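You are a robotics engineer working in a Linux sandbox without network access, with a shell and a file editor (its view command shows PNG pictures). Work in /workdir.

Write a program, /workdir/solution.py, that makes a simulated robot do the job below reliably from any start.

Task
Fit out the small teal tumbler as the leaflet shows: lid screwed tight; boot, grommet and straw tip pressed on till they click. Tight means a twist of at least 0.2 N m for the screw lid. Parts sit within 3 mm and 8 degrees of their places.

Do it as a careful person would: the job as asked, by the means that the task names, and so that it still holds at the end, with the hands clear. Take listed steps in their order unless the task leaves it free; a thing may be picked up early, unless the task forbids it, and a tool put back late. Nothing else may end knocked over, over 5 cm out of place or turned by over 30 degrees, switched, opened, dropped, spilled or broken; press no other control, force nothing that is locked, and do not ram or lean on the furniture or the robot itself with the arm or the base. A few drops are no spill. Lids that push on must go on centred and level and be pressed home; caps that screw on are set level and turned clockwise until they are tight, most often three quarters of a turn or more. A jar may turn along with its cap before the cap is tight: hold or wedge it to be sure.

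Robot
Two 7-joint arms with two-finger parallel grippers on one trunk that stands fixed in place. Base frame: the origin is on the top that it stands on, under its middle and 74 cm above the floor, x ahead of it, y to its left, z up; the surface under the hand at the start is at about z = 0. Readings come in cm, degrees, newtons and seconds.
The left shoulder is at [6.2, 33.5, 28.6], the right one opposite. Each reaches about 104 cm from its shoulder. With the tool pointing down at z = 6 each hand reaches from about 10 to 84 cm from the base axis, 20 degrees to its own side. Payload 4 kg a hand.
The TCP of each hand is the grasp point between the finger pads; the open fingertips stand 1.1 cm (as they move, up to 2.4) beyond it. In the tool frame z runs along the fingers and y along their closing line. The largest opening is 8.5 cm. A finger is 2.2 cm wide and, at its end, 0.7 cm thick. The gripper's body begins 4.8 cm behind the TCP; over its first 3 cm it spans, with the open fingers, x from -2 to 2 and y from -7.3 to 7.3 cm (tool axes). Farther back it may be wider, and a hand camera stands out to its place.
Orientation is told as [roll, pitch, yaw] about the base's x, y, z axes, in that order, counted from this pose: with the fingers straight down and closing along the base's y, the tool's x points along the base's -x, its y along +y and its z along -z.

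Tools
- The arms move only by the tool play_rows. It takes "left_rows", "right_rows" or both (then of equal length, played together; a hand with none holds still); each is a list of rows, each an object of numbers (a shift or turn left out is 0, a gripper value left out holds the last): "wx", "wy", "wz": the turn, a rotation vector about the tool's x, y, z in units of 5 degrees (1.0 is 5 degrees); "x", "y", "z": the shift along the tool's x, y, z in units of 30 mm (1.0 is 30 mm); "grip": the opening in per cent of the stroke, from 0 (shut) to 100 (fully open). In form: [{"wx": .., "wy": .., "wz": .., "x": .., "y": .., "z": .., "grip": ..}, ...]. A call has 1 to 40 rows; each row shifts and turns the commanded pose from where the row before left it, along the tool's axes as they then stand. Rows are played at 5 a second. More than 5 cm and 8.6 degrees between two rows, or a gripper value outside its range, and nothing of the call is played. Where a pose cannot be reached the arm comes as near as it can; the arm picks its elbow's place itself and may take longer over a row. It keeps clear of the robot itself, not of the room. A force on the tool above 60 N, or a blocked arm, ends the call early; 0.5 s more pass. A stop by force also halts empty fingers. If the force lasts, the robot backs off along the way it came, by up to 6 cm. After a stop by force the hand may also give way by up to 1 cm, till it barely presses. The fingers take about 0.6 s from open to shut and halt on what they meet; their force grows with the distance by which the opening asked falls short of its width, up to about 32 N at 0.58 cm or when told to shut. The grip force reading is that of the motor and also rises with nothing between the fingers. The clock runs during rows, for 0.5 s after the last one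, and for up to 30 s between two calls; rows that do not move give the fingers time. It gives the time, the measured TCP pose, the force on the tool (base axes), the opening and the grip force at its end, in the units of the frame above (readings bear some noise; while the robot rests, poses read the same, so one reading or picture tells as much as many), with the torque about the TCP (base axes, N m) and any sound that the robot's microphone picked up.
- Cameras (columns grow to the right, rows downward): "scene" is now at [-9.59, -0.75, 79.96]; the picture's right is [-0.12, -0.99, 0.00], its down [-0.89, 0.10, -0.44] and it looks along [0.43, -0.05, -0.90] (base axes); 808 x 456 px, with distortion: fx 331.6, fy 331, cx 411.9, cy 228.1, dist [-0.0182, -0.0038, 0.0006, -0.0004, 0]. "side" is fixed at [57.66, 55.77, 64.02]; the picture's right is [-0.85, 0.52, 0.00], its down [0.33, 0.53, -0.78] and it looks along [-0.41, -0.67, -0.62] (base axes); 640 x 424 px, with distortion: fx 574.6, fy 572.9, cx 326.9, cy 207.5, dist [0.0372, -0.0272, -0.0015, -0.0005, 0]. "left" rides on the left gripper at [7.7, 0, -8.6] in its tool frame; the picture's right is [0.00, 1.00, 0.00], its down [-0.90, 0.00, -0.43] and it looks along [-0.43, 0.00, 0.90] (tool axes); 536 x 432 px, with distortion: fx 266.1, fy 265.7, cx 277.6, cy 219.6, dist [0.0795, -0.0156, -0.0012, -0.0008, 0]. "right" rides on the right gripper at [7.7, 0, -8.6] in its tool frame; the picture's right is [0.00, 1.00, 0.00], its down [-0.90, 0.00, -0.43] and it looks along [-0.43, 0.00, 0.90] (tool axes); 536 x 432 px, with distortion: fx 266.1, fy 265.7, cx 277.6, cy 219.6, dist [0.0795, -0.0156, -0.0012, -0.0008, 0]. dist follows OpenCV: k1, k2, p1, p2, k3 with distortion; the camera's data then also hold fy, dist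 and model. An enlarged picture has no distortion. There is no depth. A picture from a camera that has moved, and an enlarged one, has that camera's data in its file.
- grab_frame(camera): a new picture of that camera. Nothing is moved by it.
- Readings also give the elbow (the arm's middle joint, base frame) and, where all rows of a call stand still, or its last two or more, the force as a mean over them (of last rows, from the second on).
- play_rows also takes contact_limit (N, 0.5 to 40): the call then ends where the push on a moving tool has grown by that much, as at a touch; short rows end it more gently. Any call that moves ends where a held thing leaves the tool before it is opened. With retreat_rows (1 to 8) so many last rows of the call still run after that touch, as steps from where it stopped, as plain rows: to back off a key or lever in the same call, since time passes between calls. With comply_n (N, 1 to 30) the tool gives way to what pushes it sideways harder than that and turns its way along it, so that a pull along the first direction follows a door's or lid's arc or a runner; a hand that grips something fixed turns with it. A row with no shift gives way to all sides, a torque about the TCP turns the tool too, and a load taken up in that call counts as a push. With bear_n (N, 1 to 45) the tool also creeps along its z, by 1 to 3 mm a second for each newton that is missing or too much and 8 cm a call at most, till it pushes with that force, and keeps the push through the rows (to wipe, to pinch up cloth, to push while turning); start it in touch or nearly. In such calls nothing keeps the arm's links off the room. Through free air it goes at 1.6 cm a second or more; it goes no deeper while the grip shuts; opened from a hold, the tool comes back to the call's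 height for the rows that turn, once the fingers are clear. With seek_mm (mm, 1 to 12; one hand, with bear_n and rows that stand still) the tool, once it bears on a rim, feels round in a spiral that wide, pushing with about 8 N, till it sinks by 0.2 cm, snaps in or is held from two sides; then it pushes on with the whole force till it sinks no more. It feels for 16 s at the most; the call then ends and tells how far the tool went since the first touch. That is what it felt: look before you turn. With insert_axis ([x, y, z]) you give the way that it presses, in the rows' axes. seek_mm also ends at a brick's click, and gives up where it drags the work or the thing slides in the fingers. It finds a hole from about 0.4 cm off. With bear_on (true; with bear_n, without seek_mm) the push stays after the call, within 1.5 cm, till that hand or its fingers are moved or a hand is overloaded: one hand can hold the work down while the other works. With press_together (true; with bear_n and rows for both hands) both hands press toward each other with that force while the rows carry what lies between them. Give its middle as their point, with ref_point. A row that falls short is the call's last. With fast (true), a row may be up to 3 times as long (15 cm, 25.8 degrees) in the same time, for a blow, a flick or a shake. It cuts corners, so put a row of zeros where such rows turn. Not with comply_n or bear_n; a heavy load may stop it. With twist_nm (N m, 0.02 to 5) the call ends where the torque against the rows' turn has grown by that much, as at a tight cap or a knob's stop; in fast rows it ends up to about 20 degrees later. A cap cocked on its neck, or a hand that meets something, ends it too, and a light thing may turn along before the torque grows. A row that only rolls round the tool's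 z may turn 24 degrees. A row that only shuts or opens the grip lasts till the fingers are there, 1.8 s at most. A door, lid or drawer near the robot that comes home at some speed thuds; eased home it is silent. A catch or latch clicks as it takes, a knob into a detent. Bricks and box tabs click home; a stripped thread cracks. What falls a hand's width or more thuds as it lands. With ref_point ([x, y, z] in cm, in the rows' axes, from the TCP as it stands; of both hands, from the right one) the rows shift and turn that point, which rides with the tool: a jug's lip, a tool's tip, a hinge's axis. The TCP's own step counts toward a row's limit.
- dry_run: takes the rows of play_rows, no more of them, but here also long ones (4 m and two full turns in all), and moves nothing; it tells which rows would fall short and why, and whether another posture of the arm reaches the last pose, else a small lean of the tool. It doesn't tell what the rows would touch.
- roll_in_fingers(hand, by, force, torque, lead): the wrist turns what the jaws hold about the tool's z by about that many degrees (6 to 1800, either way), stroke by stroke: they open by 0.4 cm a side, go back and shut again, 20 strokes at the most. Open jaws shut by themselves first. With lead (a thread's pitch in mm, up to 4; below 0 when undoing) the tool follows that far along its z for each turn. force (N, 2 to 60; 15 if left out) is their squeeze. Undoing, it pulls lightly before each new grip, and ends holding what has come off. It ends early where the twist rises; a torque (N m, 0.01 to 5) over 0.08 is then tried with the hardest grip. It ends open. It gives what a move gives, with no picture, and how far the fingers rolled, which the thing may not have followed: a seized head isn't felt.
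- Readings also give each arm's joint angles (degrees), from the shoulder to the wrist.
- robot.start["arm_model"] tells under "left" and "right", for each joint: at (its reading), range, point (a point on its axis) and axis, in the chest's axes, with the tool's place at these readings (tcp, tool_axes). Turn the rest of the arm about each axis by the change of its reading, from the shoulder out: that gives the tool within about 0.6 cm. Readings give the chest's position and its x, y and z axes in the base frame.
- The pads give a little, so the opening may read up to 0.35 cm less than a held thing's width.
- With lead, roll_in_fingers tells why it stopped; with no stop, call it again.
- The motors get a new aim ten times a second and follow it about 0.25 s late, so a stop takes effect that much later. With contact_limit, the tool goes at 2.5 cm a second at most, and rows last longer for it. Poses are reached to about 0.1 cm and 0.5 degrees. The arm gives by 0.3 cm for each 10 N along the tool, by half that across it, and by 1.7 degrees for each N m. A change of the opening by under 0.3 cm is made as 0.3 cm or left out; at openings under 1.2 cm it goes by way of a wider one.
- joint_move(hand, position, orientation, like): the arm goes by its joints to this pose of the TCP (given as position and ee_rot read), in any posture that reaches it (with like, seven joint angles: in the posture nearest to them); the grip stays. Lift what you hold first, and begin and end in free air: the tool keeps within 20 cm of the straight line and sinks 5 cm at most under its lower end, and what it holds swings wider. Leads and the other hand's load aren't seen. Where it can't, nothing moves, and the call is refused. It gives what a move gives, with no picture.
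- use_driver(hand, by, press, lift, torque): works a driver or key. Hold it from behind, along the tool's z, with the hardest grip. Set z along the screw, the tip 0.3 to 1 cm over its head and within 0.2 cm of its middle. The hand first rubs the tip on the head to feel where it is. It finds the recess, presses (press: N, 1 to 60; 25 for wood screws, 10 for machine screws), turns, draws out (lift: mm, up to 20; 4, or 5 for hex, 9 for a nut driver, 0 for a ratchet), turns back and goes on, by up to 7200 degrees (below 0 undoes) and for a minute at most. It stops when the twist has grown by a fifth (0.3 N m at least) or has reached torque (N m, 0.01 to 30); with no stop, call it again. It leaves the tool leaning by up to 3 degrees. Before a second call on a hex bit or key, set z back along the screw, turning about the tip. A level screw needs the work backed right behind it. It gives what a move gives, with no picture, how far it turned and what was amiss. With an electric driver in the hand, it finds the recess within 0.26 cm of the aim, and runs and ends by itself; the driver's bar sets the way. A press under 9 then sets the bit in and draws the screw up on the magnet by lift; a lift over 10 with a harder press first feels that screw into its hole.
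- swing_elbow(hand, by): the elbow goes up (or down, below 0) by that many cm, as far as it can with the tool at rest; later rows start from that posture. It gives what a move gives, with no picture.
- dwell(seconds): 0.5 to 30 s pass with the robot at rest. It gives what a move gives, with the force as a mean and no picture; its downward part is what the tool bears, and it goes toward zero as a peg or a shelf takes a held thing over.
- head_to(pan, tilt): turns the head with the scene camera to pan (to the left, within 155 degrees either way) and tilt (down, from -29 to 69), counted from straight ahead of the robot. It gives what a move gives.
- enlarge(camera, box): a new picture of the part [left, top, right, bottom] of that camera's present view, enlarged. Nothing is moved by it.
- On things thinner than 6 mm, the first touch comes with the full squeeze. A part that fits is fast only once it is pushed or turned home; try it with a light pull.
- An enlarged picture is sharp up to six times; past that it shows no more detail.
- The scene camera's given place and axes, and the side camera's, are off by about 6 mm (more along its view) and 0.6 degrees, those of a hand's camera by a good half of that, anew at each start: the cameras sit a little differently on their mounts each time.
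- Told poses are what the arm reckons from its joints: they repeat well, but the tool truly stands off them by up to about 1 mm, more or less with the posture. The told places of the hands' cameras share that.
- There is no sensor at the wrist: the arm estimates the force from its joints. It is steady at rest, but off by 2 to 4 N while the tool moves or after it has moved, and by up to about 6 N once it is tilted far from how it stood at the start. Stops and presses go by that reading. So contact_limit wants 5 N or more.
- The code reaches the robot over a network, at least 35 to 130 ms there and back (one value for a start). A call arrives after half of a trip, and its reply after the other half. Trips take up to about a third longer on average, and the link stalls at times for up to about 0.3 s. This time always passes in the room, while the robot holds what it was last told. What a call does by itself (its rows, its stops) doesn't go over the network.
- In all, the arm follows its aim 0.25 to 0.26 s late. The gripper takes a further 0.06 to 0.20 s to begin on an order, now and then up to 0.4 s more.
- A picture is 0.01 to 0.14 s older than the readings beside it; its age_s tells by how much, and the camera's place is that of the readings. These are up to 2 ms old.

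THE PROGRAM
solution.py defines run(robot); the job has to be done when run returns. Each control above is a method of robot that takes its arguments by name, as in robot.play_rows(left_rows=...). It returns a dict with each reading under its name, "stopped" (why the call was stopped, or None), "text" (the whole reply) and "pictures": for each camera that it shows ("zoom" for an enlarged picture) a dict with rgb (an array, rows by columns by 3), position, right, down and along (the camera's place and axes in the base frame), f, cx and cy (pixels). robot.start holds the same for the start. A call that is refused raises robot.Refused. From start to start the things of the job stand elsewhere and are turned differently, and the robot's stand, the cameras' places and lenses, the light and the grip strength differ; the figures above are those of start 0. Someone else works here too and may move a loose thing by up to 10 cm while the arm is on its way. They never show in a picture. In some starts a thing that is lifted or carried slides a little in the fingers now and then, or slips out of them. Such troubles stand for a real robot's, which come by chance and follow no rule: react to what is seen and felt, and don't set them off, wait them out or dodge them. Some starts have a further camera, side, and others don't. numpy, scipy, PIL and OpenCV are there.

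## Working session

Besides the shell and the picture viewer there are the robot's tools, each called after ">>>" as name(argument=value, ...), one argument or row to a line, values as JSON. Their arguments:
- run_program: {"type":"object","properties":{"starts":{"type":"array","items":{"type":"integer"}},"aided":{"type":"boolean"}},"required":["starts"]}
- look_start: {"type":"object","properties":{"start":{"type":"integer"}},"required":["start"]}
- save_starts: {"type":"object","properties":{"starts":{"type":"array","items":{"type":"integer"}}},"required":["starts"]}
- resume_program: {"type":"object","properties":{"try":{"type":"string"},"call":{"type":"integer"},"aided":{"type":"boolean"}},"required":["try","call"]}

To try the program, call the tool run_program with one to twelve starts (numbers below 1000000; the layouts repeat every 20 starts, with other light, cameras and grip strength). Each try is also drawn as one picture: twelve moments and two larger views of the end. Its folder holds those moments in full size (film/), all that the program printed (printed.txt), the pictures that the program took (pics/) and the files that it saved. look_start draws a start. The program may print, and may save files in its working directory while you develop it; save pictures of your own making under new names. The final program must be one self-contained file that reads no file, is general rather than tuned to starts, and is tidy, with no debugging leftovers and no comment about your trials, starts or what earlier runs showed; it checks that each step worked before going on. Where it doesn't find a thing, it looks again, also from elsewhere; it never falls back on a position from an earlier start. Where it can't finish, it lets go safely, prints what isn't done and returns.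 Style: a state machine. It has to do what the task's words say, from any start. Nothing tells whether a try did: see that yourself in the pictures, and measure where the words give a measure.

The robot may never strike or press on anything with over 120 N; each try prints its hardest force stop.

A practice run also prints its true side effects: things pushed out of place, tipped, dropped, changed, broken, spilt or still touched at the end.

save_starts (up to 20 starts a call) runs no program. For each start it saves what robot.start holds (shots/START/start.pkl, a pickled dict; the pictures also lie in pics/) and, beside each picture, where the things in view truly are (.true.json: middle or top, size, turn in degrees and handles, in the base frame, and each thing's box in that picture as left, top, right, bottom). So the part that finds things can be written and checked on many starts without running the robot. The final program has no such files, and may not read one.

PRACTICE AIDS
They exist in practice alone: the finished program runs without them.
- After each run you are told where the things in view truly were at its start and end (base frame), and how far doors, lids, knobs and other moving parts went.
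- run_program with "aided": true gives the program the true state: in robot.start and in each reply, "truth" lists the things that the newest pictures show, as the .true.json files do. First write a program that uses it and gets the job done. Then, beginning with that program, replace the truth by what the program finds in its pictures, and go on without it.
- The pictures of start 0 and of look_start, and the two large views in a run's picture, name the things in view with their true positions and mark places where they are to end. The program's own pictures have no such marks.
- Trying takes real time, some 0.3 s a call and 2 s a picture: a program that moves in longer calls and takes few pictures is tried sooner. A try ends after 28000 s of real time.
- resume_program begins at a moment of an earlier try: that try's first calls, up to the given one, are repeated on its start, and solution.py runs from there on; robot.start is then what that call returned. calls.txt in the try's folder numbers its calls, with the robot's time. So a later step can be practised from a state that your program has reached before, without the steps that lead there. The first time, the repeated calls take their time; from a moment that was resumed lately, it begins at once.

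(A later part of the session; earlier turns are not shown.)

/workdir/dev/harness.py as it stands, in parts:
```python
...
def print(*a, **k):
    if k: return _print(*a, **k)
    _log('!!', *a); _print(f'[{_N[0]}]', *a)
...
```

```bash
cd /workdir; grep -n "def register" -B2 -A32 src/46_room.py; grep -n "def measure_board" -A28 src/46_room.py; sed -n 1,190p src/70_job.py
```

```text
107-        thing.pose = upright(fits[0].pose, poses[0][2, 3])
108-
109:    def register(self, view, slack):
110-        """Corrects the scene camera's place by the things whose places are known."""
111-        fit = Fit(self.screens(), np.eye(4), [view], shift(*self.middle()), slack).search().polish()
112-        view.camera = inv(fit.pose) @ view.camera
113-
114-    def review(self, view, centre, but):
115-        """Corrects the places of the things around a point by a hand camera's view."""
116-        for thing in self.known(but + self.stack()):
117-            if min(solid.distance(centre) for solid in thing.solids()) < 12:
118-                fit = refit(thing, thing.pose, [view], (.9, .9, .02, .1, .1, 1.5), self.screens([thing]))
119-                if fit.score > 0.55 and fit.shown > 0.2:
120-                    change = fit.pose @ inv(thing.pose)
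121-                    thing.pose = fit.pose
122-                    if thing in self.holders:
123-                        self.holders[thing] = self.holders[thing].moved(change)
124-
125-    def crowding(self, points, radius, but):
126-        """How unfit places on the table are for a thing that needs that much room; 0 is good."""
127-        gaps = [solid.distance(points + height * UP) - wanted for solid in self.solids(but) + self.trunk()
128-                for height, wanted in ((1.5, radius), (8., radius + 4))]
129-        gaps += [norm(points - part.middle(), axis=-1) - radius - 8 for part in self.known(but + self.fixtures)
130-                 if part.heights(part.pose).min() < 0.6]
131-        return np.maximum(0, -np.min(gaps, 0))
132-
133-    def free_spot(self, radius, but, near=(26., 0.)):
134-        """The place on the table, near the given one, with most room for a thing."""
135-        points = np.array([(x, y, 0.) for x in range(17, 42) for y in range(-30, 31)])
136-        return points[np.argmin(self.crowding(points, radius, but) + norm(points[:, :2] - near, axis=1) / 15)]
137-
138-    # ---- the tumbler with what is on it
139-
140-    def cup(self, parts):
141-        """The parts up to the grommet as one thing."""
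86:    def measure_board(self, board, view):
87-        """Corrects a board's place by the view of a hand camera, which is truer than the scene camera."""
88-        fit = refit(board, board.pose, [view], (1.5, 1.5, 0, 0, 0, 1.5), self.post.figure(), 3000)
89-        if fit.score < 0.3:
90-            raise Trouble('a board is not where it was seen')
91-        board.pose = fit.pose
92-
93-    def complete(self, view):
94-        """Corrects the scene camera's place by the measured boards, and finds the other furniture."""
95-        self.post.pose = None
96-        self.register(view, (1.1, 1.1, 1.2, .4, .4, .4))
97-        self._place_post(view)
98-        self._place(self.leaflet, view, turn('z', np.arange(-36., 37., 6.)), in_range, 0.4)
99-
100-    def _place_post(self, view):
101-        self._place(self.post, view, [shift(z=BOARD_TOP)], lambda points, pose: self.off_boards(points) < 0, 0.15)
102-
103-    def _place(self, thing, view, poses, allowed, least):
104-        fits = find(thing, [view], poses, allowed, [(1., 1., .1, .3, .3, 5.)], count=3)
105-        if not fits or fits[0].merit < least:
106-            raise Trouble(f'the {thing.name} is not in sight')
107-        thing.pose = upright(fits[0].pose, poses[0][2, 3])
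108-
109-    def register(self, view, slack):
110-        """Corrects the scene camera's place by the things whose places are known."""
111-        fit = Fit(self.screens(), np.eye(4), [view], shift(*self.middle()), slack).search().polish()
112-        view.camera = inv(fit.pose) @ view.camera
113-
114-    def review(self, view, centre, but):
# --------------------------------------------------------------------------- the job

State = enum.Enum('State', 'PREPARE SURVEY SEARCH NEXT INSPECT SWEEP PICK HAND_OVER LINE_UP '
                           'INSERT PRESS STRAIGHTEN RUN_DOWN TIGHTEN CHECK STRIP LAY_DOWN RECOVER FINISH GIVE_UP END')
HEAD_PANS = (0, 0, 12, -12)
SEARCH_SPOTS = [(x, y, 0) for x in (18, 38) for y in range(-45, 46, 15)]        # y from between the boards
NOOKS = [(0, y, 0) for y in (-48, -16, 16, 48)]                                 # beside the robot's stand
PATIENCE = 24               # troubles with one part before the job is given up
LID_START = 0.45            # how far above its place the lid sits on the thread's start
PECKS = [(0, 0), (-.14, 0), (.14, 0), (0, .14), (0, -.14)]      # tried in turn where a part catches
TWISTS = (0.3, 0.45)        # N m, with a margin over the 0.2 that the lid needs


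class Job:
    """The state machine. Each state is a method that returns the next state."""

    def __init__(self, robot):
        self.link, self.room = Link(robot), Room()
        self.arms = [Arm(self.link, side, self.room) for side in SIDES]
        self.arms[0].other, self.arms[1].other = self.arms[::-1]
        self.state = State.PREPARE
        self.scene_error = np.eye(4)        # how the scene camera truly sits
        self.part = self.room.parts[0]      # the part in work ...
        self.arm = self.arms[0]             # ... and the arm that works on it
        self.place = np.eye(4)              # where the lined-up part is to go
        self.entry = 0.                     # how far above that it enters, and ...
        self.mouth = np.zeros(2)            # ... how far aside
        self.catches = self.pinches = 0
        self.stripping = False              # do parts have to come off, as the straw stands on its head?
        self.unsure = False                 # has one look shown a fault that a second has to confirm?
        self.clicks = 0                     # clicks heard before this part came near its place
        self.tight = False
        self.doubts = []                    # the ways of taking the part that have been tried
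        self.spots = []                     # where a search has yet to look

    def run(self):
        while self.state is not State.END:
            for arm in self.arms:
                arm.whim = min(self.part.troubles, 4.)
            try:
                self.state = getattr(self, self.state.name.lower())()
            except SETBACKS as trouble:
                self.complain(trouble)
                self.state = State.RECOVER
            if self.part.troubles > PATIENCE and self.state not in (State.FINISH, State.END):
                self.state = State.GIVE_UP
        left = [part.name for part in self.room.parts if not part.fitted]
        print('Not done: ' + ', '.join(left) if left else 'The tumbler is fitted out.')

    def complain(self, trouble):
        print(f'{self.part.name}: {trouble}')
        self.part.troubles += 1

    # ---- getting to know the table

    def prepare(self):
        for arm in self.arms:
            arm.rest()
        for arm in self.arms:
            arm.calibrate()
        return State.SURVEY

    def survey(self):
        """Finds what is missing with the scene camera."""
        room = self.room
        for arm in self.arms:
            arm.rest()
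        self.link.call('head_to', pan=HEAD_PANS[self.part.troubles % len(HEAD_PANS)], tilt=64)
        scene = Camera(self.link, 'scene')
        scene.error = self.scene_error
        whole = scene.look(scene.first_place, [(10, 55, 0), (10, -55, 0), (80, 0, 32)], 6.)
        known = room.fixtures_stand(whole)
        if not known:
            room.find_boards(whole)
        boards = sorted(room.boards, key=lambda board: -board.pose[1, 3])
        close = [arm.look(around(board.middle(), 15.)) for arm, board in zip(self.arms, boards)]
        if not known:
            for board, view in zip(boards, close):
                room.measure_board(board, view)
            room.complete(whole)
        scene.error = self.scene_error = inv(scene.first_place) @ whole.camera
        half = np.array([(10, 21, 2), (29, -9, 2), (29, 51, 2), (43, 21, 19)])
        views = [scene.look(scene.first_place, half * (1, sign, 1), 6.) for sign in SIDES.values()]
        boot = room.named['boot']
        if room.fitted() and not room.find_cup(views):
            if room.stack() != [boot]:
                raise Trouble('the tumbler is not seen standing')
            boot.fitted = False
        if room.stack() == [boot]:
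            boot.fitted = self.boot_is_ready(slack=1.5)
        taken = room.stack() + [arm.part for arm in self.arms] + [part for part in room.mistakes if part.pose is None]
        room.survey(views, close, [part for part in room.parts if part not in taken])
        return State.NEXT

    def lost(self):
        """The parts that have to be found now: the one in work, and tall ones that an arm might hit."""
        held = [arm.part for arm in self.arms]
        return [part for part in self.room.parts
                if part.pose is None and part not in held and (part is self.part or part.top > 10)]

    def search(self):
        """Looks for a lost part from above, all over the table, with the hand cameras."""
        room, part = self.room, self.lost()[0]
        if not self.spots:
            spots = [*SEARCH_SPOTS + room.middle() * (0, 1, 0), *np.array(NOOKS)] + [part.foot] * int(part.foot.any())
            self.spots = sorted(spots, key=lambda spot: norm(spot - part.foot))
        while self.spots:
            spot = self.spots.pop(0)
            arm = self.look_down(spot, (21., 25., 30.))
            fit = self.sight(arm, part, arm.look(around(spot, 14.)))
            if fit:
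                room.note(part, room.settled(part, fit))
                return State.NEXT
        room.mistakes.clear()
        if part is self.part:
            self.suspect_on_cup()
        raise Trouble(f'the {part.name} is nowhere to be seen')

    def sight(self, arm, part, view, near=None):
        """The part's fit in the hand camera's view, if it is there. An enlarged view has to bear out a small one."""
        fit = self.room.look_for(part, view, near, count=8)
        if fit and fit.merit > 0.3 and part.radius < 2.5:
            spot = part.middle(fit.pose)
            fit = self.room.look_for(part, arm.look(around(spot, 3.), 6.), (spot, 2.), count=10)
        return fit if fit and fit.merit > 0.42 else None

    def suspect_on_cup(self):
        """Has the part in work looked for on the tumbler, where it may have dropped."""
        if self.room.fitted():
            self.place, self.entry = socket(self.room, self.part)
            self.part.pose, self.room.placed = self.place.copy(), self.part

    def look_down(self, point, heights, part=None):
        arm, joints, tool = plan_look(self.room, self.arms, point, heights, part)
        arm.other.rest()
        arm.travel(joints, tool)
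        arm.grip(STROKE)
        return arm

    def next(self):
        left = [part for part in self.room.parts if not part.fitted]
        if not left:
            return State.FINISH
        if left[0] is not self.part:
            self.part, self.doubts = left[0], []
            self.catches = self.pinches = 0
        laden = [arm for arm in self.arms if arm.part]
        if laden:
            self.arm = arm = laden[0]
            goes_on = arm.part is self.part and arm.holds_well() and not self.stripping
            return State.LINE_UP if goes_on else State.LAY_DOWN
        if self.stripping:
            return State.STRIP
        if self.room.placed:
            return State.CHECK
        return State.SEARCH if self.lost() else State.INSPECT

    def inspect(self):
        """Measures from above how the part lies."""
        room, part = self.room, self.part
        middle = part.middle()
        self.arm = arm = self.look_down(np.r_[middle[:2], part.heights(part.pose).max()], (7.5, 11., 16.), part)
        wide = arm.look(around(middle, part.radius + 7))
        room.review(wide, middle, [part])
        fit = self.sight(arm, part, wide, (middle, 2 + part.radius / 2)) or self.sight(arm, part, wide, (middle, 13.))
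        if not fit:
            room.mistakes.setdefault(part, []).append(middle)
            part.pose = None
            raise Trouble('it is not where it was seen')
        room.note(part, room.settled(part, fit))
        if norm(part.middle() - middle) > 3:
            self.complain('it lies elsewhere')
            return State.INSPECT
        self.spots = []
        part.mark(part.pose)
        if part.name == 'boot' and self.boot_is_ready():
            part.pose, part.fitted = upright(part.pose, 0.), True
            return State.NEXT
        return State.PICK

    def boot_is_ready(self, slack=0.5):
        """Does the boot stand on the table, with room to work all round?"""
        boot = self.room.named['boot']
        x, y, z = spot = boot.pose[:3, 3]
        if between(boot.pose[:3, 2], UP) > 5 or abs(z) > 0.5:
            return False
        here, best = self.room.crowding(np.array([spot, socket(self.room, boot)[0][:3, 3]]), 3., [boot])
        return 15 < x < 42 and abs(y) < 31 and here < best + slack

    # ---- taking a part
```

```bash
cd /workdir; python3 - <<'P'
import re,glob,numpy as np
np.set_printoptions(precision=2,suppress=True,linewidth=200)
S={};B={}
for f in glob.glob('/workdir/runs/*/log.txt'):
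    st=f.split('start')[1].split('/')[0]
    T=open(f).read()
    if not T.startswith('== prepare'): continue
    L=[l for l in T.split('\n') if 'fit register' in l]
    if L:
        x=[float(a) for a in re.findall(r'-?\d+\.\d*',L[0])]
        if len(x)==8: S[st]=x
    for k,l in enumerate([l for l in T.split('\n') if 'fit measure_board' in l][:2]):
        x=[float(a) for a in re.findall(r'-?\d+\.\d*',l)]
        if len(x)==8: B[st,k]=x
for S in (S,B):
    A=np.array(list(S.values())); print(len(A)); print(A.mean(0),A.std(0),A.min(0),A.max(0),sep='\n')
    print(sorted((v[0],k) for k,v in S.items())[:10])
P
```

```text
155
[ 0.86  1.   -0.15 -0.14 -0.09 -0.13  0.03  0.03]
[0.08 0.01 0.85 0.97 0.81 0.56 0.36 0.26]
[ 0.36  0.9  -4.96 -3.43 -4.89 -2.38 -1.67 -0.68]
[1.   1.   2.8  2.04 2.   1.1  1.76 0.76]
[(0.36, '414'), (0.39, '214'), (0.66, '334'), (0.7, '103'), (0.71, '614'), (0.72, '434'), (0.73, '494'), (0.74, '654'), (0.75, '111'), (0.75, '419')]
180
[ 0.78  0.97  0.17 -0.06  0.    0.    0.   -0.08]
[0.1  0.03 0.63 0.75 0.   0.   0.   0.43]
[ 0.47  0.87 -1.89 -2.49 -0.   -0.   -0.   -2.63]
[ 0.96  1.    1.85  1.72 -0.   -0.   -0.    0.82]
[(0.47, ('480', 0)), (0.48, ('560', 0)), (0.51, ('540', 0)), (0.55, ('660', 0)), (0.56, ('440', 0)), (0.58, ('640', 0)), (0.59, ('580', 0)), (0.61, ('452', 0)), (0.62, ('563', 0)), (0.62, ('654', 0))]
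```

```bash
cd /workdir; sed -n 1,108p src/46_room.py; ls runs | grep -E "start(414|214)"; cat w/ed.py
```

```text
# --------------------------------------------------------------------------- what is where

ROUGH = (.5, .5, .3, 8., 8., 8.)        # slack of a fit after a search, ...
LEVEL = (.4, .4, .3, .4, .4, 8.)        # ... and of one whose thing lies level


class Room:
    """All that the robot knows of the table."""

    def __init__(self):
        self.parts = make_parts()
        self.named = {part.name: part for part in self.parts}
        self.boards, self.post, self.leaflet = make_fixtures()
        self.fixtures = self.boards + [self.post, self.leaflet]
        self.holders = {}               # pegs and rails, by the part that was seen on them
        self.mistakes = {}              # by the part: places where a closer look showed nothing
        self.placed = None              # a part on the tumbler that is not yet found to sit right

    def known(self, but=()):
        return [thing for thing in self.fixtures + self.parts if thing.pose is not None and thing not in but]

    def fitted(self):
        return [part for part in self.parts if part.fitted]

    def stack(self):
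        return [part for part in self.parts if part.fitted or part is self.placed]

    def solids(self, but=()):
        bounds = [Solid(shift(0, 72, 50), (100, 10, 50)), Solid(shift(76, 0, 50), (10, 100, 50))]
        if self.leaflet.pose is None:
            bounds.append(Solid(shift(z=9), (100, 100, 9)))
        holders = [solid for part, solid in self.holders.items()
                   if part not in but or part.pose is None or not over(part.middle(), solid)]
        return bounds + holders + [solid for thing in self.known(but) for solid in thing.solids()]

    def screens(self, but=()):
        return figures(thing for thing in self.known(but) if thing is not self.leaflet)

    @staticmethod
    def trunk(side=None):
        """The robot's own stand, head post and shoulders, without the shoulder on that side."""
        return ([Solid(shift(-1, 0, 6), (9, 3, 6)), rod(5, 0, 6),
                 rod(2.5, 0, 72).moved(shift(z=11) @ turn('y', -11))]
                + [rod(6, 0, 35, 6, 33 * sign) for name, sign in SIDES.items() if name != side])

    def off_boards(self, points):
        """How far the points lie outside the boards, seen from above; below 0 over one."""
        flat = [Solid(board.pose, (*board.shell[0].half[:2], 999)) for board in self.boards]
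        return np.min([solid.distance(points) for solid in flat], 0)

    def middle(self):
        return np.mean([board.pose[:3, 3] for board in self.boards], 0)

    def in_work_area(self, points):
        """Which points lie round the boards and the robot, and neither in the robot nor under the leaflet."""
        sheet = (points - self.leaflet.pose[:3, 3]) @ self.leaflet.pose[:3, :3]
        hidden = (sheet[:, 0] > -1.5) & (np.abs(sheet[:, 1]) < 25)
        hidden |= np.any([solid.distance(points) < -0.5 for solid in self.trunk()], 0)
        return (np.abs(points[:, 0] - 20) < 33) & (np.abs(points[:, 1] - self.middle()[1]) < 54) & ~hidden

    # ---- the furniture

    def fixtures_stand(self, view):
        """Is the furniture known, and does the scene camera show the boards where they were?"""
        if any(thing.pose is None for thing in self.fixtures):
            return False
        self.register(view, (.6, .6, 0, 0, 0, .3))
        return all(refit(board, board.pose, [view], (.5, .5, .1, .3, .3, 1.5), self.screens([board])).score > 0.4
                   for board in self.boards)

    def find_boards(self, view):
        """Looks for the boards and the post in a view of the whole table."""
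        def clear_of_boards(points, pose):
            taken = [board.pose[:2, 3] for board in self.boards if board.pose is not None]
            return in_range(points, pose) & np.all([norm(points[:, :2] - at, axis=1) > 16 for at in taken], 0)

        for thing in self.fixtures:
            thing.pose = None
        for board in self.boards:
            self._place(board, view, list(board.attitudes(board.rests, 8.)), clear_of_boards, 0.3)
        self._place_post(view)
        poses = sorted((board.pose for board in self.boards), key=lambda pose: norm((pose - self.post.pose)[:2, 3]))
        for board, pose in zip(self.boards, poses):         # the wider one bears the post
            board.pose = refit(board, pose, [view], (.6, .6, 0, 0, 0, 1.5)).pose

    def measure_board(self, board, view):
        """Corrects a board's place by the view of a hand camera, which is truer than the scene camera."""
        fit = refit(board, board.pose, [view], (1.5, 1.5, 0, 0, 0, 1.5), self.post.figure(), 3000)
        if fit.score < 0.3:
            raise Trouble('a board is not where it was seen')
        board.pose = fit.pose

    def complete(self, view):
        """Corrects the scene camera's place by the measured boards, and finds the other furniture."""
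        self.post.pose = None
        self.register(view, (1.1, 1.1, 1.2, .4, .4, .4))
        self._place_post(view)
        self._place(self.leaflet, view, turn('z', np.arange(-36., 37., 6.)), in_range, 0.4)

    def _place_post(self, view):
        self._place(self.post, view, [shift(z=BOARD_TOP)], lambda points, pose: self.off_boards(points) < 0, 0.15)

    def _place(self, thing, view, poses, allowed, least):
        fits = find(thing, [view], poses, allowed, [(1., 1., .1, .3, .3, 5.)], count=3)
        if not fits or fits[0].merit < least:
            raise Trouble(f'the {thing.name} is not in sight')
        thing.pose = upright(fits[0].pose, poses[0][2, 3])

024_start214
039_start414
def sub(f,a,b,c=1):
    f='/workdir/'+f if '/' in f else [x for x in __import__('glob').glob(f'/workdir/src/{f}*')][0]
    s=open(f).read(); assert s.count(a)>=1,('MISSING',f,a); assert c==0 or s.count(a)==1,('MANY',f,a); open(f,'w').write(s.replace(a,b))
def cut(f,a,b,new):
    import glob; f=glob.glob(f'/workdir/src/{f}*')[0]; s=open(f).read(); i=s.index(a); j=s.index(b,i) if b else len(s); open(f,'w').write(s[:i]+new+s[j:])
```

```bash
cd /workdir; sed -n 190,640p src/70_job.py
```

```text
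    # ---- taking a part

    def pick(self):
        room, part = self.room, self.part
        way = plan_pick(room, self.arms, part, self.doubts)
        if way is None:
            self.complain('no hand can take it where it lies')
            return State.CHECK if room.placed else State.SWEEP
        self.doubts.append(way)
        self.arm = arm = way.arm
        arm.other.rest()
        arm.grip(way.grasp.opening)
        arm.travel(way.joints, way.start)
        view = arm.look(around(carry(way.pose, part.hull), 1.))
        for slack in [at_rest(way.pose, .3)] * (not room.placed) + [(.3, .3, .3, 3., 3., 3.)]:
            fit = refit(part, way.pose, [view], slack, room.screens([part]), 2000, 0.3)
            if fit.merit > 0.4:
                break
        else:
            raise Trouble('it has moved')
        tool = fit.pose @ way.grip
        part.pose = fit.pose
        arm.move(tool @ shift(z=-norm(way.start[:3, 3] - tool[:3, 3])))
        arm.move(tool, step=0.5, contact_limit=7)
        arm.take(part, way.grasp, inv(arm.pose) @ fit.pose)
        lift = (self.entry + 3) * UP if room.placed else self.way_out(arm)
        part.pose = room.placed = None
        arm.move(shift(*lift) @ arm.aim, step=0.5, contact_limit=15)
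        if not arm.holds():
            raise Trouble('it slipped out of the fingers')
        return State.NEXT if way.fits or self.stripping else State.HAND_OVER

    def sweep(self):
        """Pushes the part to a freer place with shut fingertips."""
        arm, joints, (above, behind, _, end, _) = plan_sweep(self.room, self.arms, self.part)
        arm.other.rest()
        arm.grip(0)
        arm.travel(joints, above)
        if not arm.feel(behind, 0.3):
            arm.feel(end, 0.4)
            self.part.pose = shift(*(arm.pose - behind)[:2, 3]) @ self.part.pose
            self.part.mark(self.part.pose)
        arm.glide(shift(z=3.) @ arm.aim)
        return State.INSPECT

    def way_out(self, arm):
        """The lift that keeps the part and the hand farthest from their neighbours."""
        lifts = np.concatenate([[4 * UP], spin(np.tile([1.5, 4.], (8, 1)), np.arange(8) * np.pi / 4)])
        if arm.part.in_holder():
            return lifts[0]
        steps = shift(*np.moveaxis(lifts[:, None] * np.array([.3, .6, 1.])[:, None], -1, 0))
        gaps = gap_to_solids(place_balls(steps @ arm.pose, arm.tool_balls()), self.room.solids([arm.part]))
        return lifts[np.argmax(np.minimum(gaps, 1.).mean(1) + 0.1 * (lifts[:, 0] ** 2 + lifts[:, 1] ** 2 == 0))]

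    def hand_over(self):
        """The other hand takes the part by its top."""
        giver, taker, part = self.arm, self.arm.other, self.part
        giver.see_hold(giver.look(giver.load_points()))
        plan = plan_meeting(self.room, giver, 5.)
        if plan is None:
            return State.LAY_DOWN
        giver.travel(plan.joints[giver], plan.poses[giver])
        taker.grip(plan.way.grasp.opening)
        taker.travel(plan.joints[taker], plan.poses[taker])
        if not giver.holds():
            raise Trouble('it slipped out of the fingers')
        giver.see_hold(taker.look(giver.load_points()), (.25, .25, .25))
        pose = giver.pose @ giver.hold @ plan.way.flip
        taker.move(pose @ plan.way.grip @ shift(z=-3))
        taker.move(pose @ plan.way.grip, step=0.5, contact_limit=8)
        taker.take(part, plan.way.grasp, inv(taker.pose) @ pose)
        self.arm = taker
        giver.let_go()
        giver.back_off(6)
        return State.LINE_UP

    # ---- putting it on

    def line_up(self):
        """Brings the part over its place, and corrects for what the camera shows."""
        room, arm, part = self.room, self.arm, self.part
        arm.other.rest()
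        self.place, self.entry = socket(room, part)
        hover, joints, cost = plan_place(room, arm, part, arm.grasp, arm.hold, self.place, self.entry)
        if not np.isfinite(cost) or between(arm.hold[:3, 2], -UP) > 40:
            return State.HAND_OVER
        self.place = self.place @ turn('z', azimuth((hover @ arm.hold)[:3, 0]))
        self.clicks = self.link.clicks
        arm.travel(joints, hover)
        self.mouth = np.zeros(2)
        near = HOVER if part.name in ('lid', 'daisy') else 1.2      # from closer by, these would hide their place
        for first, gap in ((True, HOVER), (False, near)):
            arm.move(self.tool_over(self.entry + gap))
            if not arm.holds():
                raise Trouble('it slipped out of the fingers')
            mouth = around(self.place[:3, 3] + (self.entry - 0.5) * UP, 3.8)
            whole = first or part.top < 5
            view = arm.look(np.r_[mouth, arm.load_points()] if whole else mouth, 5.)
            if whole:
                arm.see_hold(view)
            if room.fitted():
                self.see_place(view, arm.load(), 0.6 if first else 0.15)
        return State.INSERT

    def tool_over(self, height):
        """The tool's pose that holds the part level at that height over its place."""
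        hold = self.arm.hold
        aside = self.mouth * np.clip(height - self.entry + 2, 0, 1)
        return shift(*aside, height) @ self.place @ inv(levelled(hold, hold[:3, 3], 1.5))

    def see_cup(self, view, screens, slack):
        """Corrects the tumbler's place by a hand camera's view."""
        self.room.move_cup(self.room.cup_shift(view, screens, slack))
        self.place[:2, 3] = self.room.named['boot'].pose[:2, 3]

    def see_lean(self, view, parts, screens):
        """Measures how the straw, with the tip if that is among the parts, leans. Tells whether it is there."""
        axes = shift(*self.room.named['grommet'].middle())
        fit = Fit(figures(parts), np.eye(4), [view], axes,
                  (.02, .02, .01, 3., 3., 0.), screens + self.room.screens(parts)).search().polish()
        for part in parts if fit.score > 0.5 else ():
            part.pose = fit.pose @ part.pose
        return fit.score > 0.3 or fit.shown < 0.2

    def see_place(self, view, screens, slack):
        self.see_cup(view, screens, slack)
        straw = self.room.named['straw']
        if straw.fitted:
            if not self.see_lean(view, [straw], screens):
                raise Trouble('the straw is not where it was')
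            self.mouth = carry(straw.pose, straw.top * UP[None])[0, :2] - self.place[:2, 3]

    def height(self):
        """How far the held part is above its place."""
        return (self.arm.pose @ self.arm.hold)[2, 3] - self.place[2, 3]

    def clicked(self):
        return self.link.clicks > self.clicks

    def insert(self):
        """Lowers the part till it bears, and presses a push fit home."""
        arm, part = self.arm, self.part
        first_touch = LID_START if part.name == 'lid' else 0.5 if part.click is not None else 0.
        peck = shift(*arm.aim[:2, :2] @ PECKS[self.catches % len(PECKS)])
        aside = peck @ arm.poise(peck @ self.tool_over(self.entry + 0.4 + part.slant / 20), arm.hold[:3, 3])
        if part.slant:
            self.hook_over(aside)
        for height, step in ((self.entry - 1., 0.2), (first_touch + 0.7, 0.5), (-0.5, 0.2)):
            if not 0 <= height < 0.6 and height < self.height() and arm.feel(aside @ self.tool_over(height), step):
                break
        if not arm.holds():
            raise Trouble('it slipped out of the fingers')
        if self.height() < first_touch + 0.35 and part.click is not None:
            self.push(arm, 27.)
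        play = 1.5 if part.name == 'straw' else 0.35        # a slide of the straw along itself hardly shows
        if not self.clicked() and self.height() > (first_touch + play if part.click is None else 0.3):
            self.catches += 1
            self.complain('it catches on the way in')
            arm.glide(aside @ self.tool_over(self.entry + 2), step=1.)
            return State.LINE_UP if self.catches % len(PECKS) else State.LAY_DOWN
        part.pose = shift(*self.mouth * (part.name == 'tip'), first_touch * (not self.clicked())) @ self.place
        self.room.placed = part if part.name != 'boot' else None
        arm.let_go(30.)
        arm.glide(shift(z=max(4., self.entry + 2) if part.top < 10 else 4.) @ arm.aim, step=1.)
        if self.room.placed:
            return State.CHECK
        part.troubles += 1          # the boot is moved about only so often
        return State.INSPECT

    def hook_over(self, aside):
        """Brings a ring down over the neck with one side low, so that it cannot catch on the rim."""
        for height, ahead in ((0.8, 0.25), (0.05, 0.25), (0., -0.12), (-0.55, -0.12)):
            tool = aside @ self.tool_over(self.entry + height)
            ring = frame((tool @ self.arm.hold)[:3, 3], UP, tool[:3, 0])
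            if self.arm.feel(ring @ shift(ahead) @ turn('y', self.part.slant) @ inv(ring) @ tool, 0.25):
                return

    def push(self, arm, most):
        """Presses down in small steps till the click comes."""
        for _ in range(24):
            if self.clicked() or arm.reading('force')[2] > most:
                break
            arm.glide(shift(z=-0.12) @ arm.aim)

    def press(self):
        """Presses a push fit home with the fingertips on its top."""
        part = self.part
        opening = max(0., 2 * part.click - PAD_THICKNESS)
        tools = shift(*part.pose[:3, 3]) @ shift(z=part.top + fingertip(opening)) @ turn('z', SPINS) @ HANG
        runs = shift(z=[2., -1.]) @ tools[:, None]
        solids = self.room.solids(self.room.stack())
        arm, index, joints = best_arm(self.arms, runs, 0 * SPINS, solids, 'press it', travel=1 / 50)
        self.arm = arm
        arm.other.rest()
        arm.grip(opening)
        arm.travel(joints, runs[index, 0])
        arm.glide(runs[index, 1], step=0.2, contact_limit=6)
        self.push(arm, 36.)
        home = arm.pose[2, 3] < self.place[2, 3] + part.top + fingertip(opening) + 0.2
        arm.move(runs[index, 0])
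        if not self.clicked():
            self.stripping = home and part.name == 'tip'
            raise Trouble('it does not click')
        part.pose = shift(*part.pose[:2, 3], self.place[2, 3])
        return State.CHECK

    def check(self):
        """Looks whether the part sits as it should."""
        room, part = self.room, self.part
        top = max(part.heights(part.pose).max(), self.place[2, 3] + self.entry)
        self.arm = arm = self.look_down(np.r_[part.pose[:2, 3], top], (5., 8., 12.), part)
        view = arm.look(around(np.r_[part.pose[:2, 3], top - 2], 7. if part.name == 'handle' else 4.5))
        self.see_cup(view, part.figure(), 0.4)
        stem = {'straw': [part], 'tip': [room.named['straw'], part]}.get(part.name)
        if stem:
            self.see_lean(view, stem, [])
        if part.name in ('straw', 'daisy'):
            self.see_handle()
        if not (self.clicked() and part.click is not None):
            pose = room.look_on_cup(part, view)
            fault = 'it is not seen in its place' if pose is None else self.fault(pose)
            self.unsure = bool(fault) and not self.unsure
            if fault:
                self.complain(fault)
            if self.unsure:
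                return State.CHECK
            part.pose = pose
            if pose is None:
                room.placed = None
                return State.SURVEY
            if fault:
                return State.PICK
        if part.click is not None and not self.clicked():
            return State.PRESS
        if part.name == 'lid' and not self.tight:
            return State.RUN_DOWN if part.pose[2, 3] > self.place[2, 3] + 0.2 else State.TIGHTEN
        part.pose = shift(z=self.place[2, 3] - part.pose[2, 3]) @ part.pose
        if not stem:
            part.pose = upright(shift(*self.place[:3, 3] - part.pose[:3, 3]) @ part.pose, self.place[2, 3])
        elif self.pinches < 3 and between(stem[0].pose[:3, 2], UP) > (2.2 if self.pinches or part is stem[0] else 0):
            return State.STRAIGHTEN
        part.fitted, room.placed = True, None
        return State.NEXT

    def fault(self, pose):
        """What is wrong, if anything, with the part sitting on the tumbler in that pose."""
        part, offset = self.part, pose[:3, 3] - self.place[:3, 3]
        home = self.tight if part.name == 'lid' else part.click is None
        play = {'straw': 2., 'daisy': 0.45, 'tip': 0.7}.get(part.name, 0.28)      # the straw may still lean
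        if between(pose[:3, 2], UP) > 7.5:
            return 'it sits askew'
        if offset[2] > (min(play, 0.45) if home else 0.8):
            return 'it sits too high'
        if norm(offset[:2]) > play:
            return 'it sits off centre'
        if part.name == 'daisy' and abs(wrap(azimuth((inv(self.room.named['handle'].pose) @ pose)[:3, 0]), 60)) > 5:
            return 'no petal points along the handle'
        return None

    def straighten(self):
        """Stands the straw upright by two pinches, crosswise and centred on the tumbler's axis."""
        room, part = self.room, self.part
        self.pinches += 1
        height = (17.9 if part.name == 'tip' else 15.6) + fingertip(1.)
        tools = shift(*self.place[:2, 3], height) @ turn('z', SPINS) @ HANG
        runs = tools[:, None] @ np.array([shift(z=-5.), np.eye(4), turn('z', 90)])
        solids = room.solids(room.stack())
        arm, index, joints = best_arm(self.arms, runs, 0 * SPINS, solids, 'stand the straw upright', travel=1 / 50)
        self.arm = arm
        arm.other.rest()
        arm.grip(4.)
        arm.travel(joints, runs[index, 0])
        seen = []
        for tool in runs[index, 1:]:
            arm.move(shift(z=0.6) @ tool, step=1.)
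            self.see_cup(arm.look(around(room.named['grommet'].middle(), 4.)), part.figure(), 0.15)
            seen.append(complex(*self.place[:2, 3]))
        axis = (seen[1] + 1j * seen[0]) / (1 + 1j)      # the camera's error has turned with the hand
        for tool in runs[index, :0:-1]:
            tool[:2, 3] = axis.real, axis.imag
            arm.poise(tool, 1.5 * UP)
            arm.grip(0)
            arm.grip(4.)
        arm.back_off(5)
        for piece in (room.named['straw'], part):
            piece.pose = shift(*self.place[:2, 3], self.place[2, 3] + piece.seat - part.seat)
        return State.CHECK

    # ---- the lid

    def run_down(self):
        """Screws the lid down; the tumbler turns along at the end."""
        for _ in range(2):
            self.turn_lid(STROKE_ANGLE)
        return State.TIGHTEN

    def turn_lid(self, sweep):
        """Turns the lid clockwise in one stroke of the wrist, bearing on it."""
        lid = self.part
        arm, joints, start = plan_turn(self.room, self.arms, sweep)
        self.arm = arm
        arm.other.rest()
        arm.grip(lid.grasps[0].opening)
        arm.travel(joints, start)
        self.onto_lid(arm)
        arm.take(lid, lid.grasps[0], inv(arm.pose) @ lid.pose)
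        arm.play([{'wz': 2.}] * int(sweep / 10), bear_n=8)
        arm.aim = arm.pose
        lid.pose = shift(z=max(-LID_START / 2, self.place[2, 3] - lid.pose[2, 3])) @ lid.pose
        arm.let_go()
        arm.back_off(3.5)

    def onto_lid(self, arm):
        """Looks at the lid from just above it and comes down round it."""
        lid = self.part
        fit = refit(lid, lid.pose, [arm.look(around(lid.middle(), 4.))], (.4, .4, .05, .5, .5, 0.), tries=2000)
        if fit.merit < 0.35:
            raise Trouble('the tumbler is not where it was')
        self.room.move_cup(shift(*fit.step[:2]))
        goal = arm.aim @ shift(z=3.5)
        goal[:2, 3] = lid.pose[:2, 3]
        arm.move(goal @ shift(z=-2.5))
        arm.move(goal, step=0.5, contact_limit=7)

    def see_handle(self):
        """Finds where the handle points, as it may have turned."""
        room, handle = self.room, self.room.named['handle']
        top = max(part.heights(part.pose).max() for part in room.stack())
        for _ in range(3):
            arm = self.look_down(np.r_[handle.pose[:2, 3], top], (5., 8., 12.), handle)
            view = arm.look(around(handle.pose[:3, 3] - 2 * UP, 7.5))
            aside = room.cup_shift(view, self.part.figure(), 0.4)
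            pose = aim_bow(handle, aside @ handle.pose, view, room.screens([handle]))
            if pose is not None:
                handle.pose = shift(*handle.pose[:3, 3]) @ turn('z', azimuth(pose[:3, 0]))
                return
            handle.pose = handle.pose @ turn('z', 120)
        raise Trouble('the handle is not in sight')

    def tighten(self):
        """One hand steadies the tumbler while the other twists the lid tight."""
        room, lid, sweep = self.room, self.part, 48.
        self.see_handle()
        plan = plan_tightening(room, self.arms, sweep)
        if plan is None:
            self.complain('the handle is in the way of a steadying hand')
            self.turn_lid(70.)
            return State.TIGHTEN
        holder, turner = plan.holder, plan.holder.other
        turner.rest()
        holder.grip(7.8)
        holder.travel(plan.clasp_joints, plan.clasp[0])
        turner.grip(lid.grasps[0].opening)
        turner.travel(plan.twist_joints, plan.twist[0])
        before = lid.pose[:3, 3]
        self.onto_lid(turner)
        clasp = shift(*lid.pose[:3, 3] - before) @ plan.clasp
        holder.move(clasp[0])
        holder.move(clasp[-1], step=0.5, contact_limit=8)
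        if abs(holder.grip(0) - 5.7) > 0.5:
            raise Trouble('the steadying hand missed the tumbler')
        start = turner.aim
        for _ in range(12):
            turner.take(lid, lid.grasps[0], inv(turner.pose) @ lid.pose)
            self.tight = bool(turner.play([{'wz': 0.4}] * int(sweep / 2 - 6), twist_nm=TWISTS[0])['stopped'])
            if self.tight:
                turner.play([{'wz': 0.4}] * 6, twist_nm=TWISTS[1])
            turner.aim = turner.pose
            turner.let_go()
            if self.tight:
                break
            turner.move(start)
        holder.grip(7.8)
        holder.back_off(7)
        turner.back_off(4)
        turner.rest()
        holder.rest()
        if not self.tight:
            raise Trouble('it does not get tight')
        lid.pose = shift(*lid.pose[:2, 3], self.place[2, 3])
        return State.CHECK

    # ---- when something has gone wrong

    def strip(self):
        """Takes the topmost part off again: the tip clicks on one end of the straw only."""
        self.part = part = self.room.placed = self.room.stack()[-1]
        part.fitted = False
        self.place, self.entry = socket(self.room, part)
        if part.name == 'straw':
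            part.pose, self.stripping = part.pose @ part.flip, False
        return State.PICK

    def lay_down(self):
        self.part.troubles += 1
        self.put_down(self.arm)
        return State.NEXT

    def put_down(self, arm):
        """Puts the held part down at a free place."""
        arm.other.rest()
        joints, (above, down) = plan_lay(self.room, arm)
        arm.travel(joints, above)
        arm.feel(down, 0.25)
        arm.part.pose = arm.pose @ arm.hold
        arm.part.mark(arm.part.pose)
        arm.let_go()
        arm.back_off(5)

    def recover(self):
        """Frees the hands, so that the table can be looked at afresh."""
        room = self.room
        for arm in self.arms:
            arm.aim = arm.pose
            if arm.part and not room.placed:
                self.feel_for_part(arm)
            if room.placed or not (arm.part and arm.holds()):
                arm.part = None
                arm.grip(max(arm.opening + 1.8, 3.))
        for arm in sorted(self.arms, key=lambda arm: arm.part is not None):
            arm.retreat()
        return State.SURVEY if all(arm.camera for arm in self.arms) else State.PREPARE

    def feel_for_part(self, arm):
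        """Shuts the fingers; if they are empty, the part counts as dropped where they are."""
        part = arm.part
        arm.grip(0)
        if not arm.holds():
            part.pose = None
            part.mark(arm.pose @ arm.hold)
            if self.room.fitted() and norm(part.foot[:2] - self.room.named['boot'].pose[:2, 3]) < 2.5:
                self.suspect_on_cup()

    def give_up(self):
        """Puts down whatever the hands hold."""
        for arm in self.arms * 3:
            with contextlib.suppress(*SETBACKS):
                self.recover()
                if arm.part:
                    self.put_down(arm)
        return State.FINISH

    def finish(self):
        for arm in self.arms * 2:
            with contextlib.suppress(*SETBACKS):
                arm.rest()
        return State.END


def run(robot):
    Job(robot).run()
```

```bash
cd /workdir; sed -n 156,351p src/50_arm.py
```

```text
        cost[np.abs(np.diff(joints, axis=1)).max((1, 3), initial=0) > 100] = np.inf
        cost += np.maximum(0, 4 - self.link_gap(joints, solids).min(1)) ** 4 / 16
        cost += self.whim * self.chance.random(cost.shape[:1] + (1,))
        best = np.argmin(cost, 1)
        rows = np.arange(len(poses))
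        return joints[rows, 0, best], cost[rows, best]

    def gaps(self, joints, solids):
        """How far the arm and its load keep from everything, in each posture."""
        tool = place_balls(forward(self.side, joints)[2], self.tool_balls())
        whole = np.concatenate([tool, link_balls(self.side, joints)], -2)
        return np.min([gap_to_solids(tool, solids + self.room.trunk()),
                       self.link_gap(joints, solids),
                       gap_to_balls(whole, self.other.body_balls()) - 1.], 0)

    def waypoints(self, start, goal):
        """Postures that may lie on the way: off both ends, between them, on the trail, at rest, and some by chance."""
        def nearby(joints, by, back=0.):
            choice = inverse(self.side, shift(*by) @ forward(self.side, joints)[2] @ shift(z=-back), SWINGS)
            return choice[np.argmin(np.abs(choice - joints).sum(1) + strain(choice))]

        ends = [nearby(joints, up * UP, back) for joints in (start, goal)
                for up, back in ((3, 0), (7, 0), (12, 0), (18, 0), (25, 0), (0, 3), (0, 7), (6, 6))]
        middles = [nearby(start + (goal - start) * t, up * UP) for t in (0.3, 0.5, 0.7) for up in (5, 12, 20)]
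        chances = [nearby(start + (goal - start) * t, self.chance.uniform((-30, -15, -5), (8, 15, 25)))
                   for t in np.linspace(0, 1, 40)]
        chances += [nearby(joints, self.chance.uniform((-10, -14, 0), (14, 14, 12))) for joints in (start, goal) * 20]
        chances += [middles[4] + self.chance.normal(0, spread, 7) for spread in range(10, 50)]
        postures = np.array(ends + middles + self.trail + [self.rest_joints()] + chances)
        tips = forward(self.side, postures)[2][:, :3, 3]
        rear = min(10, tips[0, 0] - 5, tips[len(ends) // 2, 0] - 5)
        return postures[np.isfinite(strain(postures)) & (tips[:, 0] > rear) & (tips[:, 2] < 75)]

    def route(self, goal):
        """Postures that lead to the goal by the shortest way with room to spare."""
        solids = self.room.solids()
        nodes = np.concatenate([[self.joints, goal], self.waypoints(self.joints, goal)])
        gaps = self.gaps(nodes, solids)
        tips = forward(self.side, nodes)[2][:, :3, 3]
        lengths = 10 + norm(tips[:, None] - tips, axis=-1) + np.abs(nodes[:, None] - nodes).max(-1) / 4

        @functools.cache
        def spare(a, b):
            """The largest margin, growing from the gaps at both ends, that a straight way keeps."""
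            way = np.linspace(nodes[a], nodes[b], int(np.abs(nodes[b] - nodes[a]).max() / 2.5) + 2)
            from_ends = norm(forward(self.side, way)[2][:, None, :3, 3] - tips[:2], axis=-1)
            gap = self.gaps(way, solids)
            return np.maximum(gap, 20 * np.max((gap[:, None] - gaps[:2] + 0.3) / (from_ends + 1e-3), 1)).min()

        for margin in (3., 2., 1., 0.4) if gaps[1] > -1 else ():
            usable = gaps >= np.minimum(margin, gaps[:2].min() - 0.3)
            graph = lengths * usable * usable[:, None]
            for _ in range(120):
                previous = dijkstra(graph, indices=1, return_predecessors=True)[1]
                if previous[0] < 0:
                    break
                stops = [0]
                while stops[-1] != 1:
                    stops.append(previous[stops[-1]])
                blocked = [leg for leg in zip(stops, stops[1:]) if spare(*sorted(leg)) < margin]
                if not blocked:
                    return list(nodes[stops[1:]])
                for a, b in blocked:
                    graph[a, b] = graph[b, a] = 0
        raise Trouble(f'the {self.side} arm finds no free way')

    def rest_joints(self):
        tool = shift(34, 45 * SIDES[self.side], 47) @ turn('z', 180) @ HANG
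        return inverse(self.side, tool, np.array(10.))

    # ---- acting

    def travel(self, joints, pose=None):
        """Goes by the joints to a posture in free air; pose is the tool's exact pose there."""
        stops = [self.joints] + self.route(joints)
        way = [a + (b - a) * t for a, b in zip(stops, stops[1:])
               for t in np.linspace(0, 1, int(np.abs(b - a).max() / 45) + 2)[1:]]
        self.trail = (self.trail + stops[:-1])[-10:]
        for posture in way[:-1]:
            self.swing_to(posture)
        self.swing_to(way[-1], pose)

    def swing_to(self, posture, pose=None, splits=2):
        """One move by the joints, in halves if the robot finds no way for the whole."""
        goal = forward(self.side, posture)[2] if pose is None else pose
        with warnings.catch_warnings():
            warnings.simplefilter('ignore')         # at a pitch of 90 degrees any roll will do
            angles = Rotation.from_matrix((goal @ HANG)[:3, :3]).as_euler('xyz', degrees=True)
        try:
            stopped = self.link.call('joint_move', hand=self.side, position=goal[:3, 3].tolist(),
                                     orientation=angles.tolist(), like=posture.tolist())['stopped']
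        except Trouble:
            if not splits:
                raise
            self.swing_to((self.joints + posture) / 2, None, splits - 1)
            self.swing_to(posture, pose, splits - 1)
            return
        self.aim = self.pose if stopped else goal
        if stopped:
            raise Trouble(f'the {self.side} arm was stopped: {stopped}')

    def rest(self):
        if norm(self.pose[:3, 3] - forward(self.side, self.rest_joints())[2][:3, 3]) > 3:
            self.travel(self.rest_joints())

    def play(self, rows, **options):
        return self.link.call('play_rows', **{f'{self.side}_rows': rows}, **options)

    def glide(self, goal, step=2.5, angle=7., **options):
        """Moves the tool in a straight line. Returns the last reply."""
        change = inv(self.aim) @ goal
        twist = Rotation.from_matrix(change[:3, :3]).as_rotvec()
        count = int(max(norm(change[:3, 3]) / step,
                        np.degrees(norm(twist)) / angle)) + 1
        rows = []
        for k in range(count):
            along = Rotation.from_rotvec(-twist * k / count).apply(change[:3, 3]) / count / 3
            values = np.concatenate([along, np.degrees(twist) / count / 5])
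            rows.append(dict(zip(('x', 'y', 'z', 'wx', 'wy', 'wz'), values.tolist())))
        rows.append({'x': 0.})
        for first in range(0, len(rows), 40):
            reply = self.play(rows[first:first + 40], **options)
            if reply['stopped'] or 'out of reach' in reply['text']:
                self.aim = self.pose
                return reply
        self.aim = goal
        return reply

    def grip(self, opening):
        """Opens or shuts the fingers. Returns the opening that they come to."""
        self.play([{'grip': float(np.clip(opening / STROKE * 100, 0, 100))}])
        return self.opening

    def feel(self, goal, step, limit=6.):
        """Moves toward the goal till something holds the tool up twice over. Tells whether it did."""
        while True:
            before = self.pose[:3, 3]
            if not self.glide(goal, step=step, contact_limit=limit)['stopped']:
                return False
            if norm(self.pose[:3, 3] - before) < 0.12:
                return True

    def move(self, goal, **options):
        """Like glide, but the goal has to be reached."""
        reply = self.glide(goal, **options)
        if norm(self.pose[:3, 3] - goal[:3, 3]) > 0.6:
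            raise Trouble(f'the {self.side} hand fell short: {reply["stopped"] or "out of reach"}')

    def poise(self, goal, point):
        """Comes down on a goal so that a point of the tool is truly over its aim.

        Returns the shift by which the aims have to lie aside for that."""
        aside = np.zeros(2)
        for height in (0.5, 0.25, 0.):
            self.move(shift(*aside, height) @ goal)
            aside += 0.7 * (carry(goal, point[None]) - carry(self.pose, point[None]))[0, :2]
        return shift(*aside)

    def take(self, part, grasp, hold):
        """Shuts the fingers on a part; only lightly on one that has to stay round and gives."""
        self.part, self.grasp, self.hold, self.misses = part, grasp, hold, 0
        if not part.delicate or self.grip(grasp.width * 0.94) > grasp.width - 0.05:
            self.grip(0)
        if not self.holds():
            self.let_go()
            raise Trouble(f'the fingers missed the {part.name}')

    def holds_well(self):
        """Is the part in the fingers, as far as the camera and their opening tell, fit to be put on?"""
        return self.misses < 2 and not (self.part.delicate and self.opening < self.grasp.width - 0.5)

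    def let_go(self, force=8.):
        """Opens the fingers. A pad that may be wedged in a ring slides down its wall first, with that force at most."""
        if self.grasp.by_wall:
            self.grip(self.opening + 0.5)
            free = self.pose[2, 3] - 0.42
            for _ in range(7):
                if self.pose[2, 3] > free and self.reading('force')[2] < force:
                    self.glide(shift(z=-0.25) @ self.aim)
        self.part = None
        self.grip(self.grasp.opening)

    def back_off(self, distance):
        """Draws the hand back along its fingers."""
        self.glide(self.aim @ shift(z=-distance), step=1.5)

    def retreat(self):
        """Draws the hand, with what it holds, into free air."""
        for _ in range(8):
            balls = place_balls(self.pose, self.tool_balls())
            if min(gap_to_solids(balls, self.room.solids()), gap_to_balls(balls, self.other.body_balls())) > 1.5:
                return
            way = UP if self.part else -self.pose[:3, 2]
            self.feel(shift(*2.5 * way) @ self.pose, 0.5, 12.)
```

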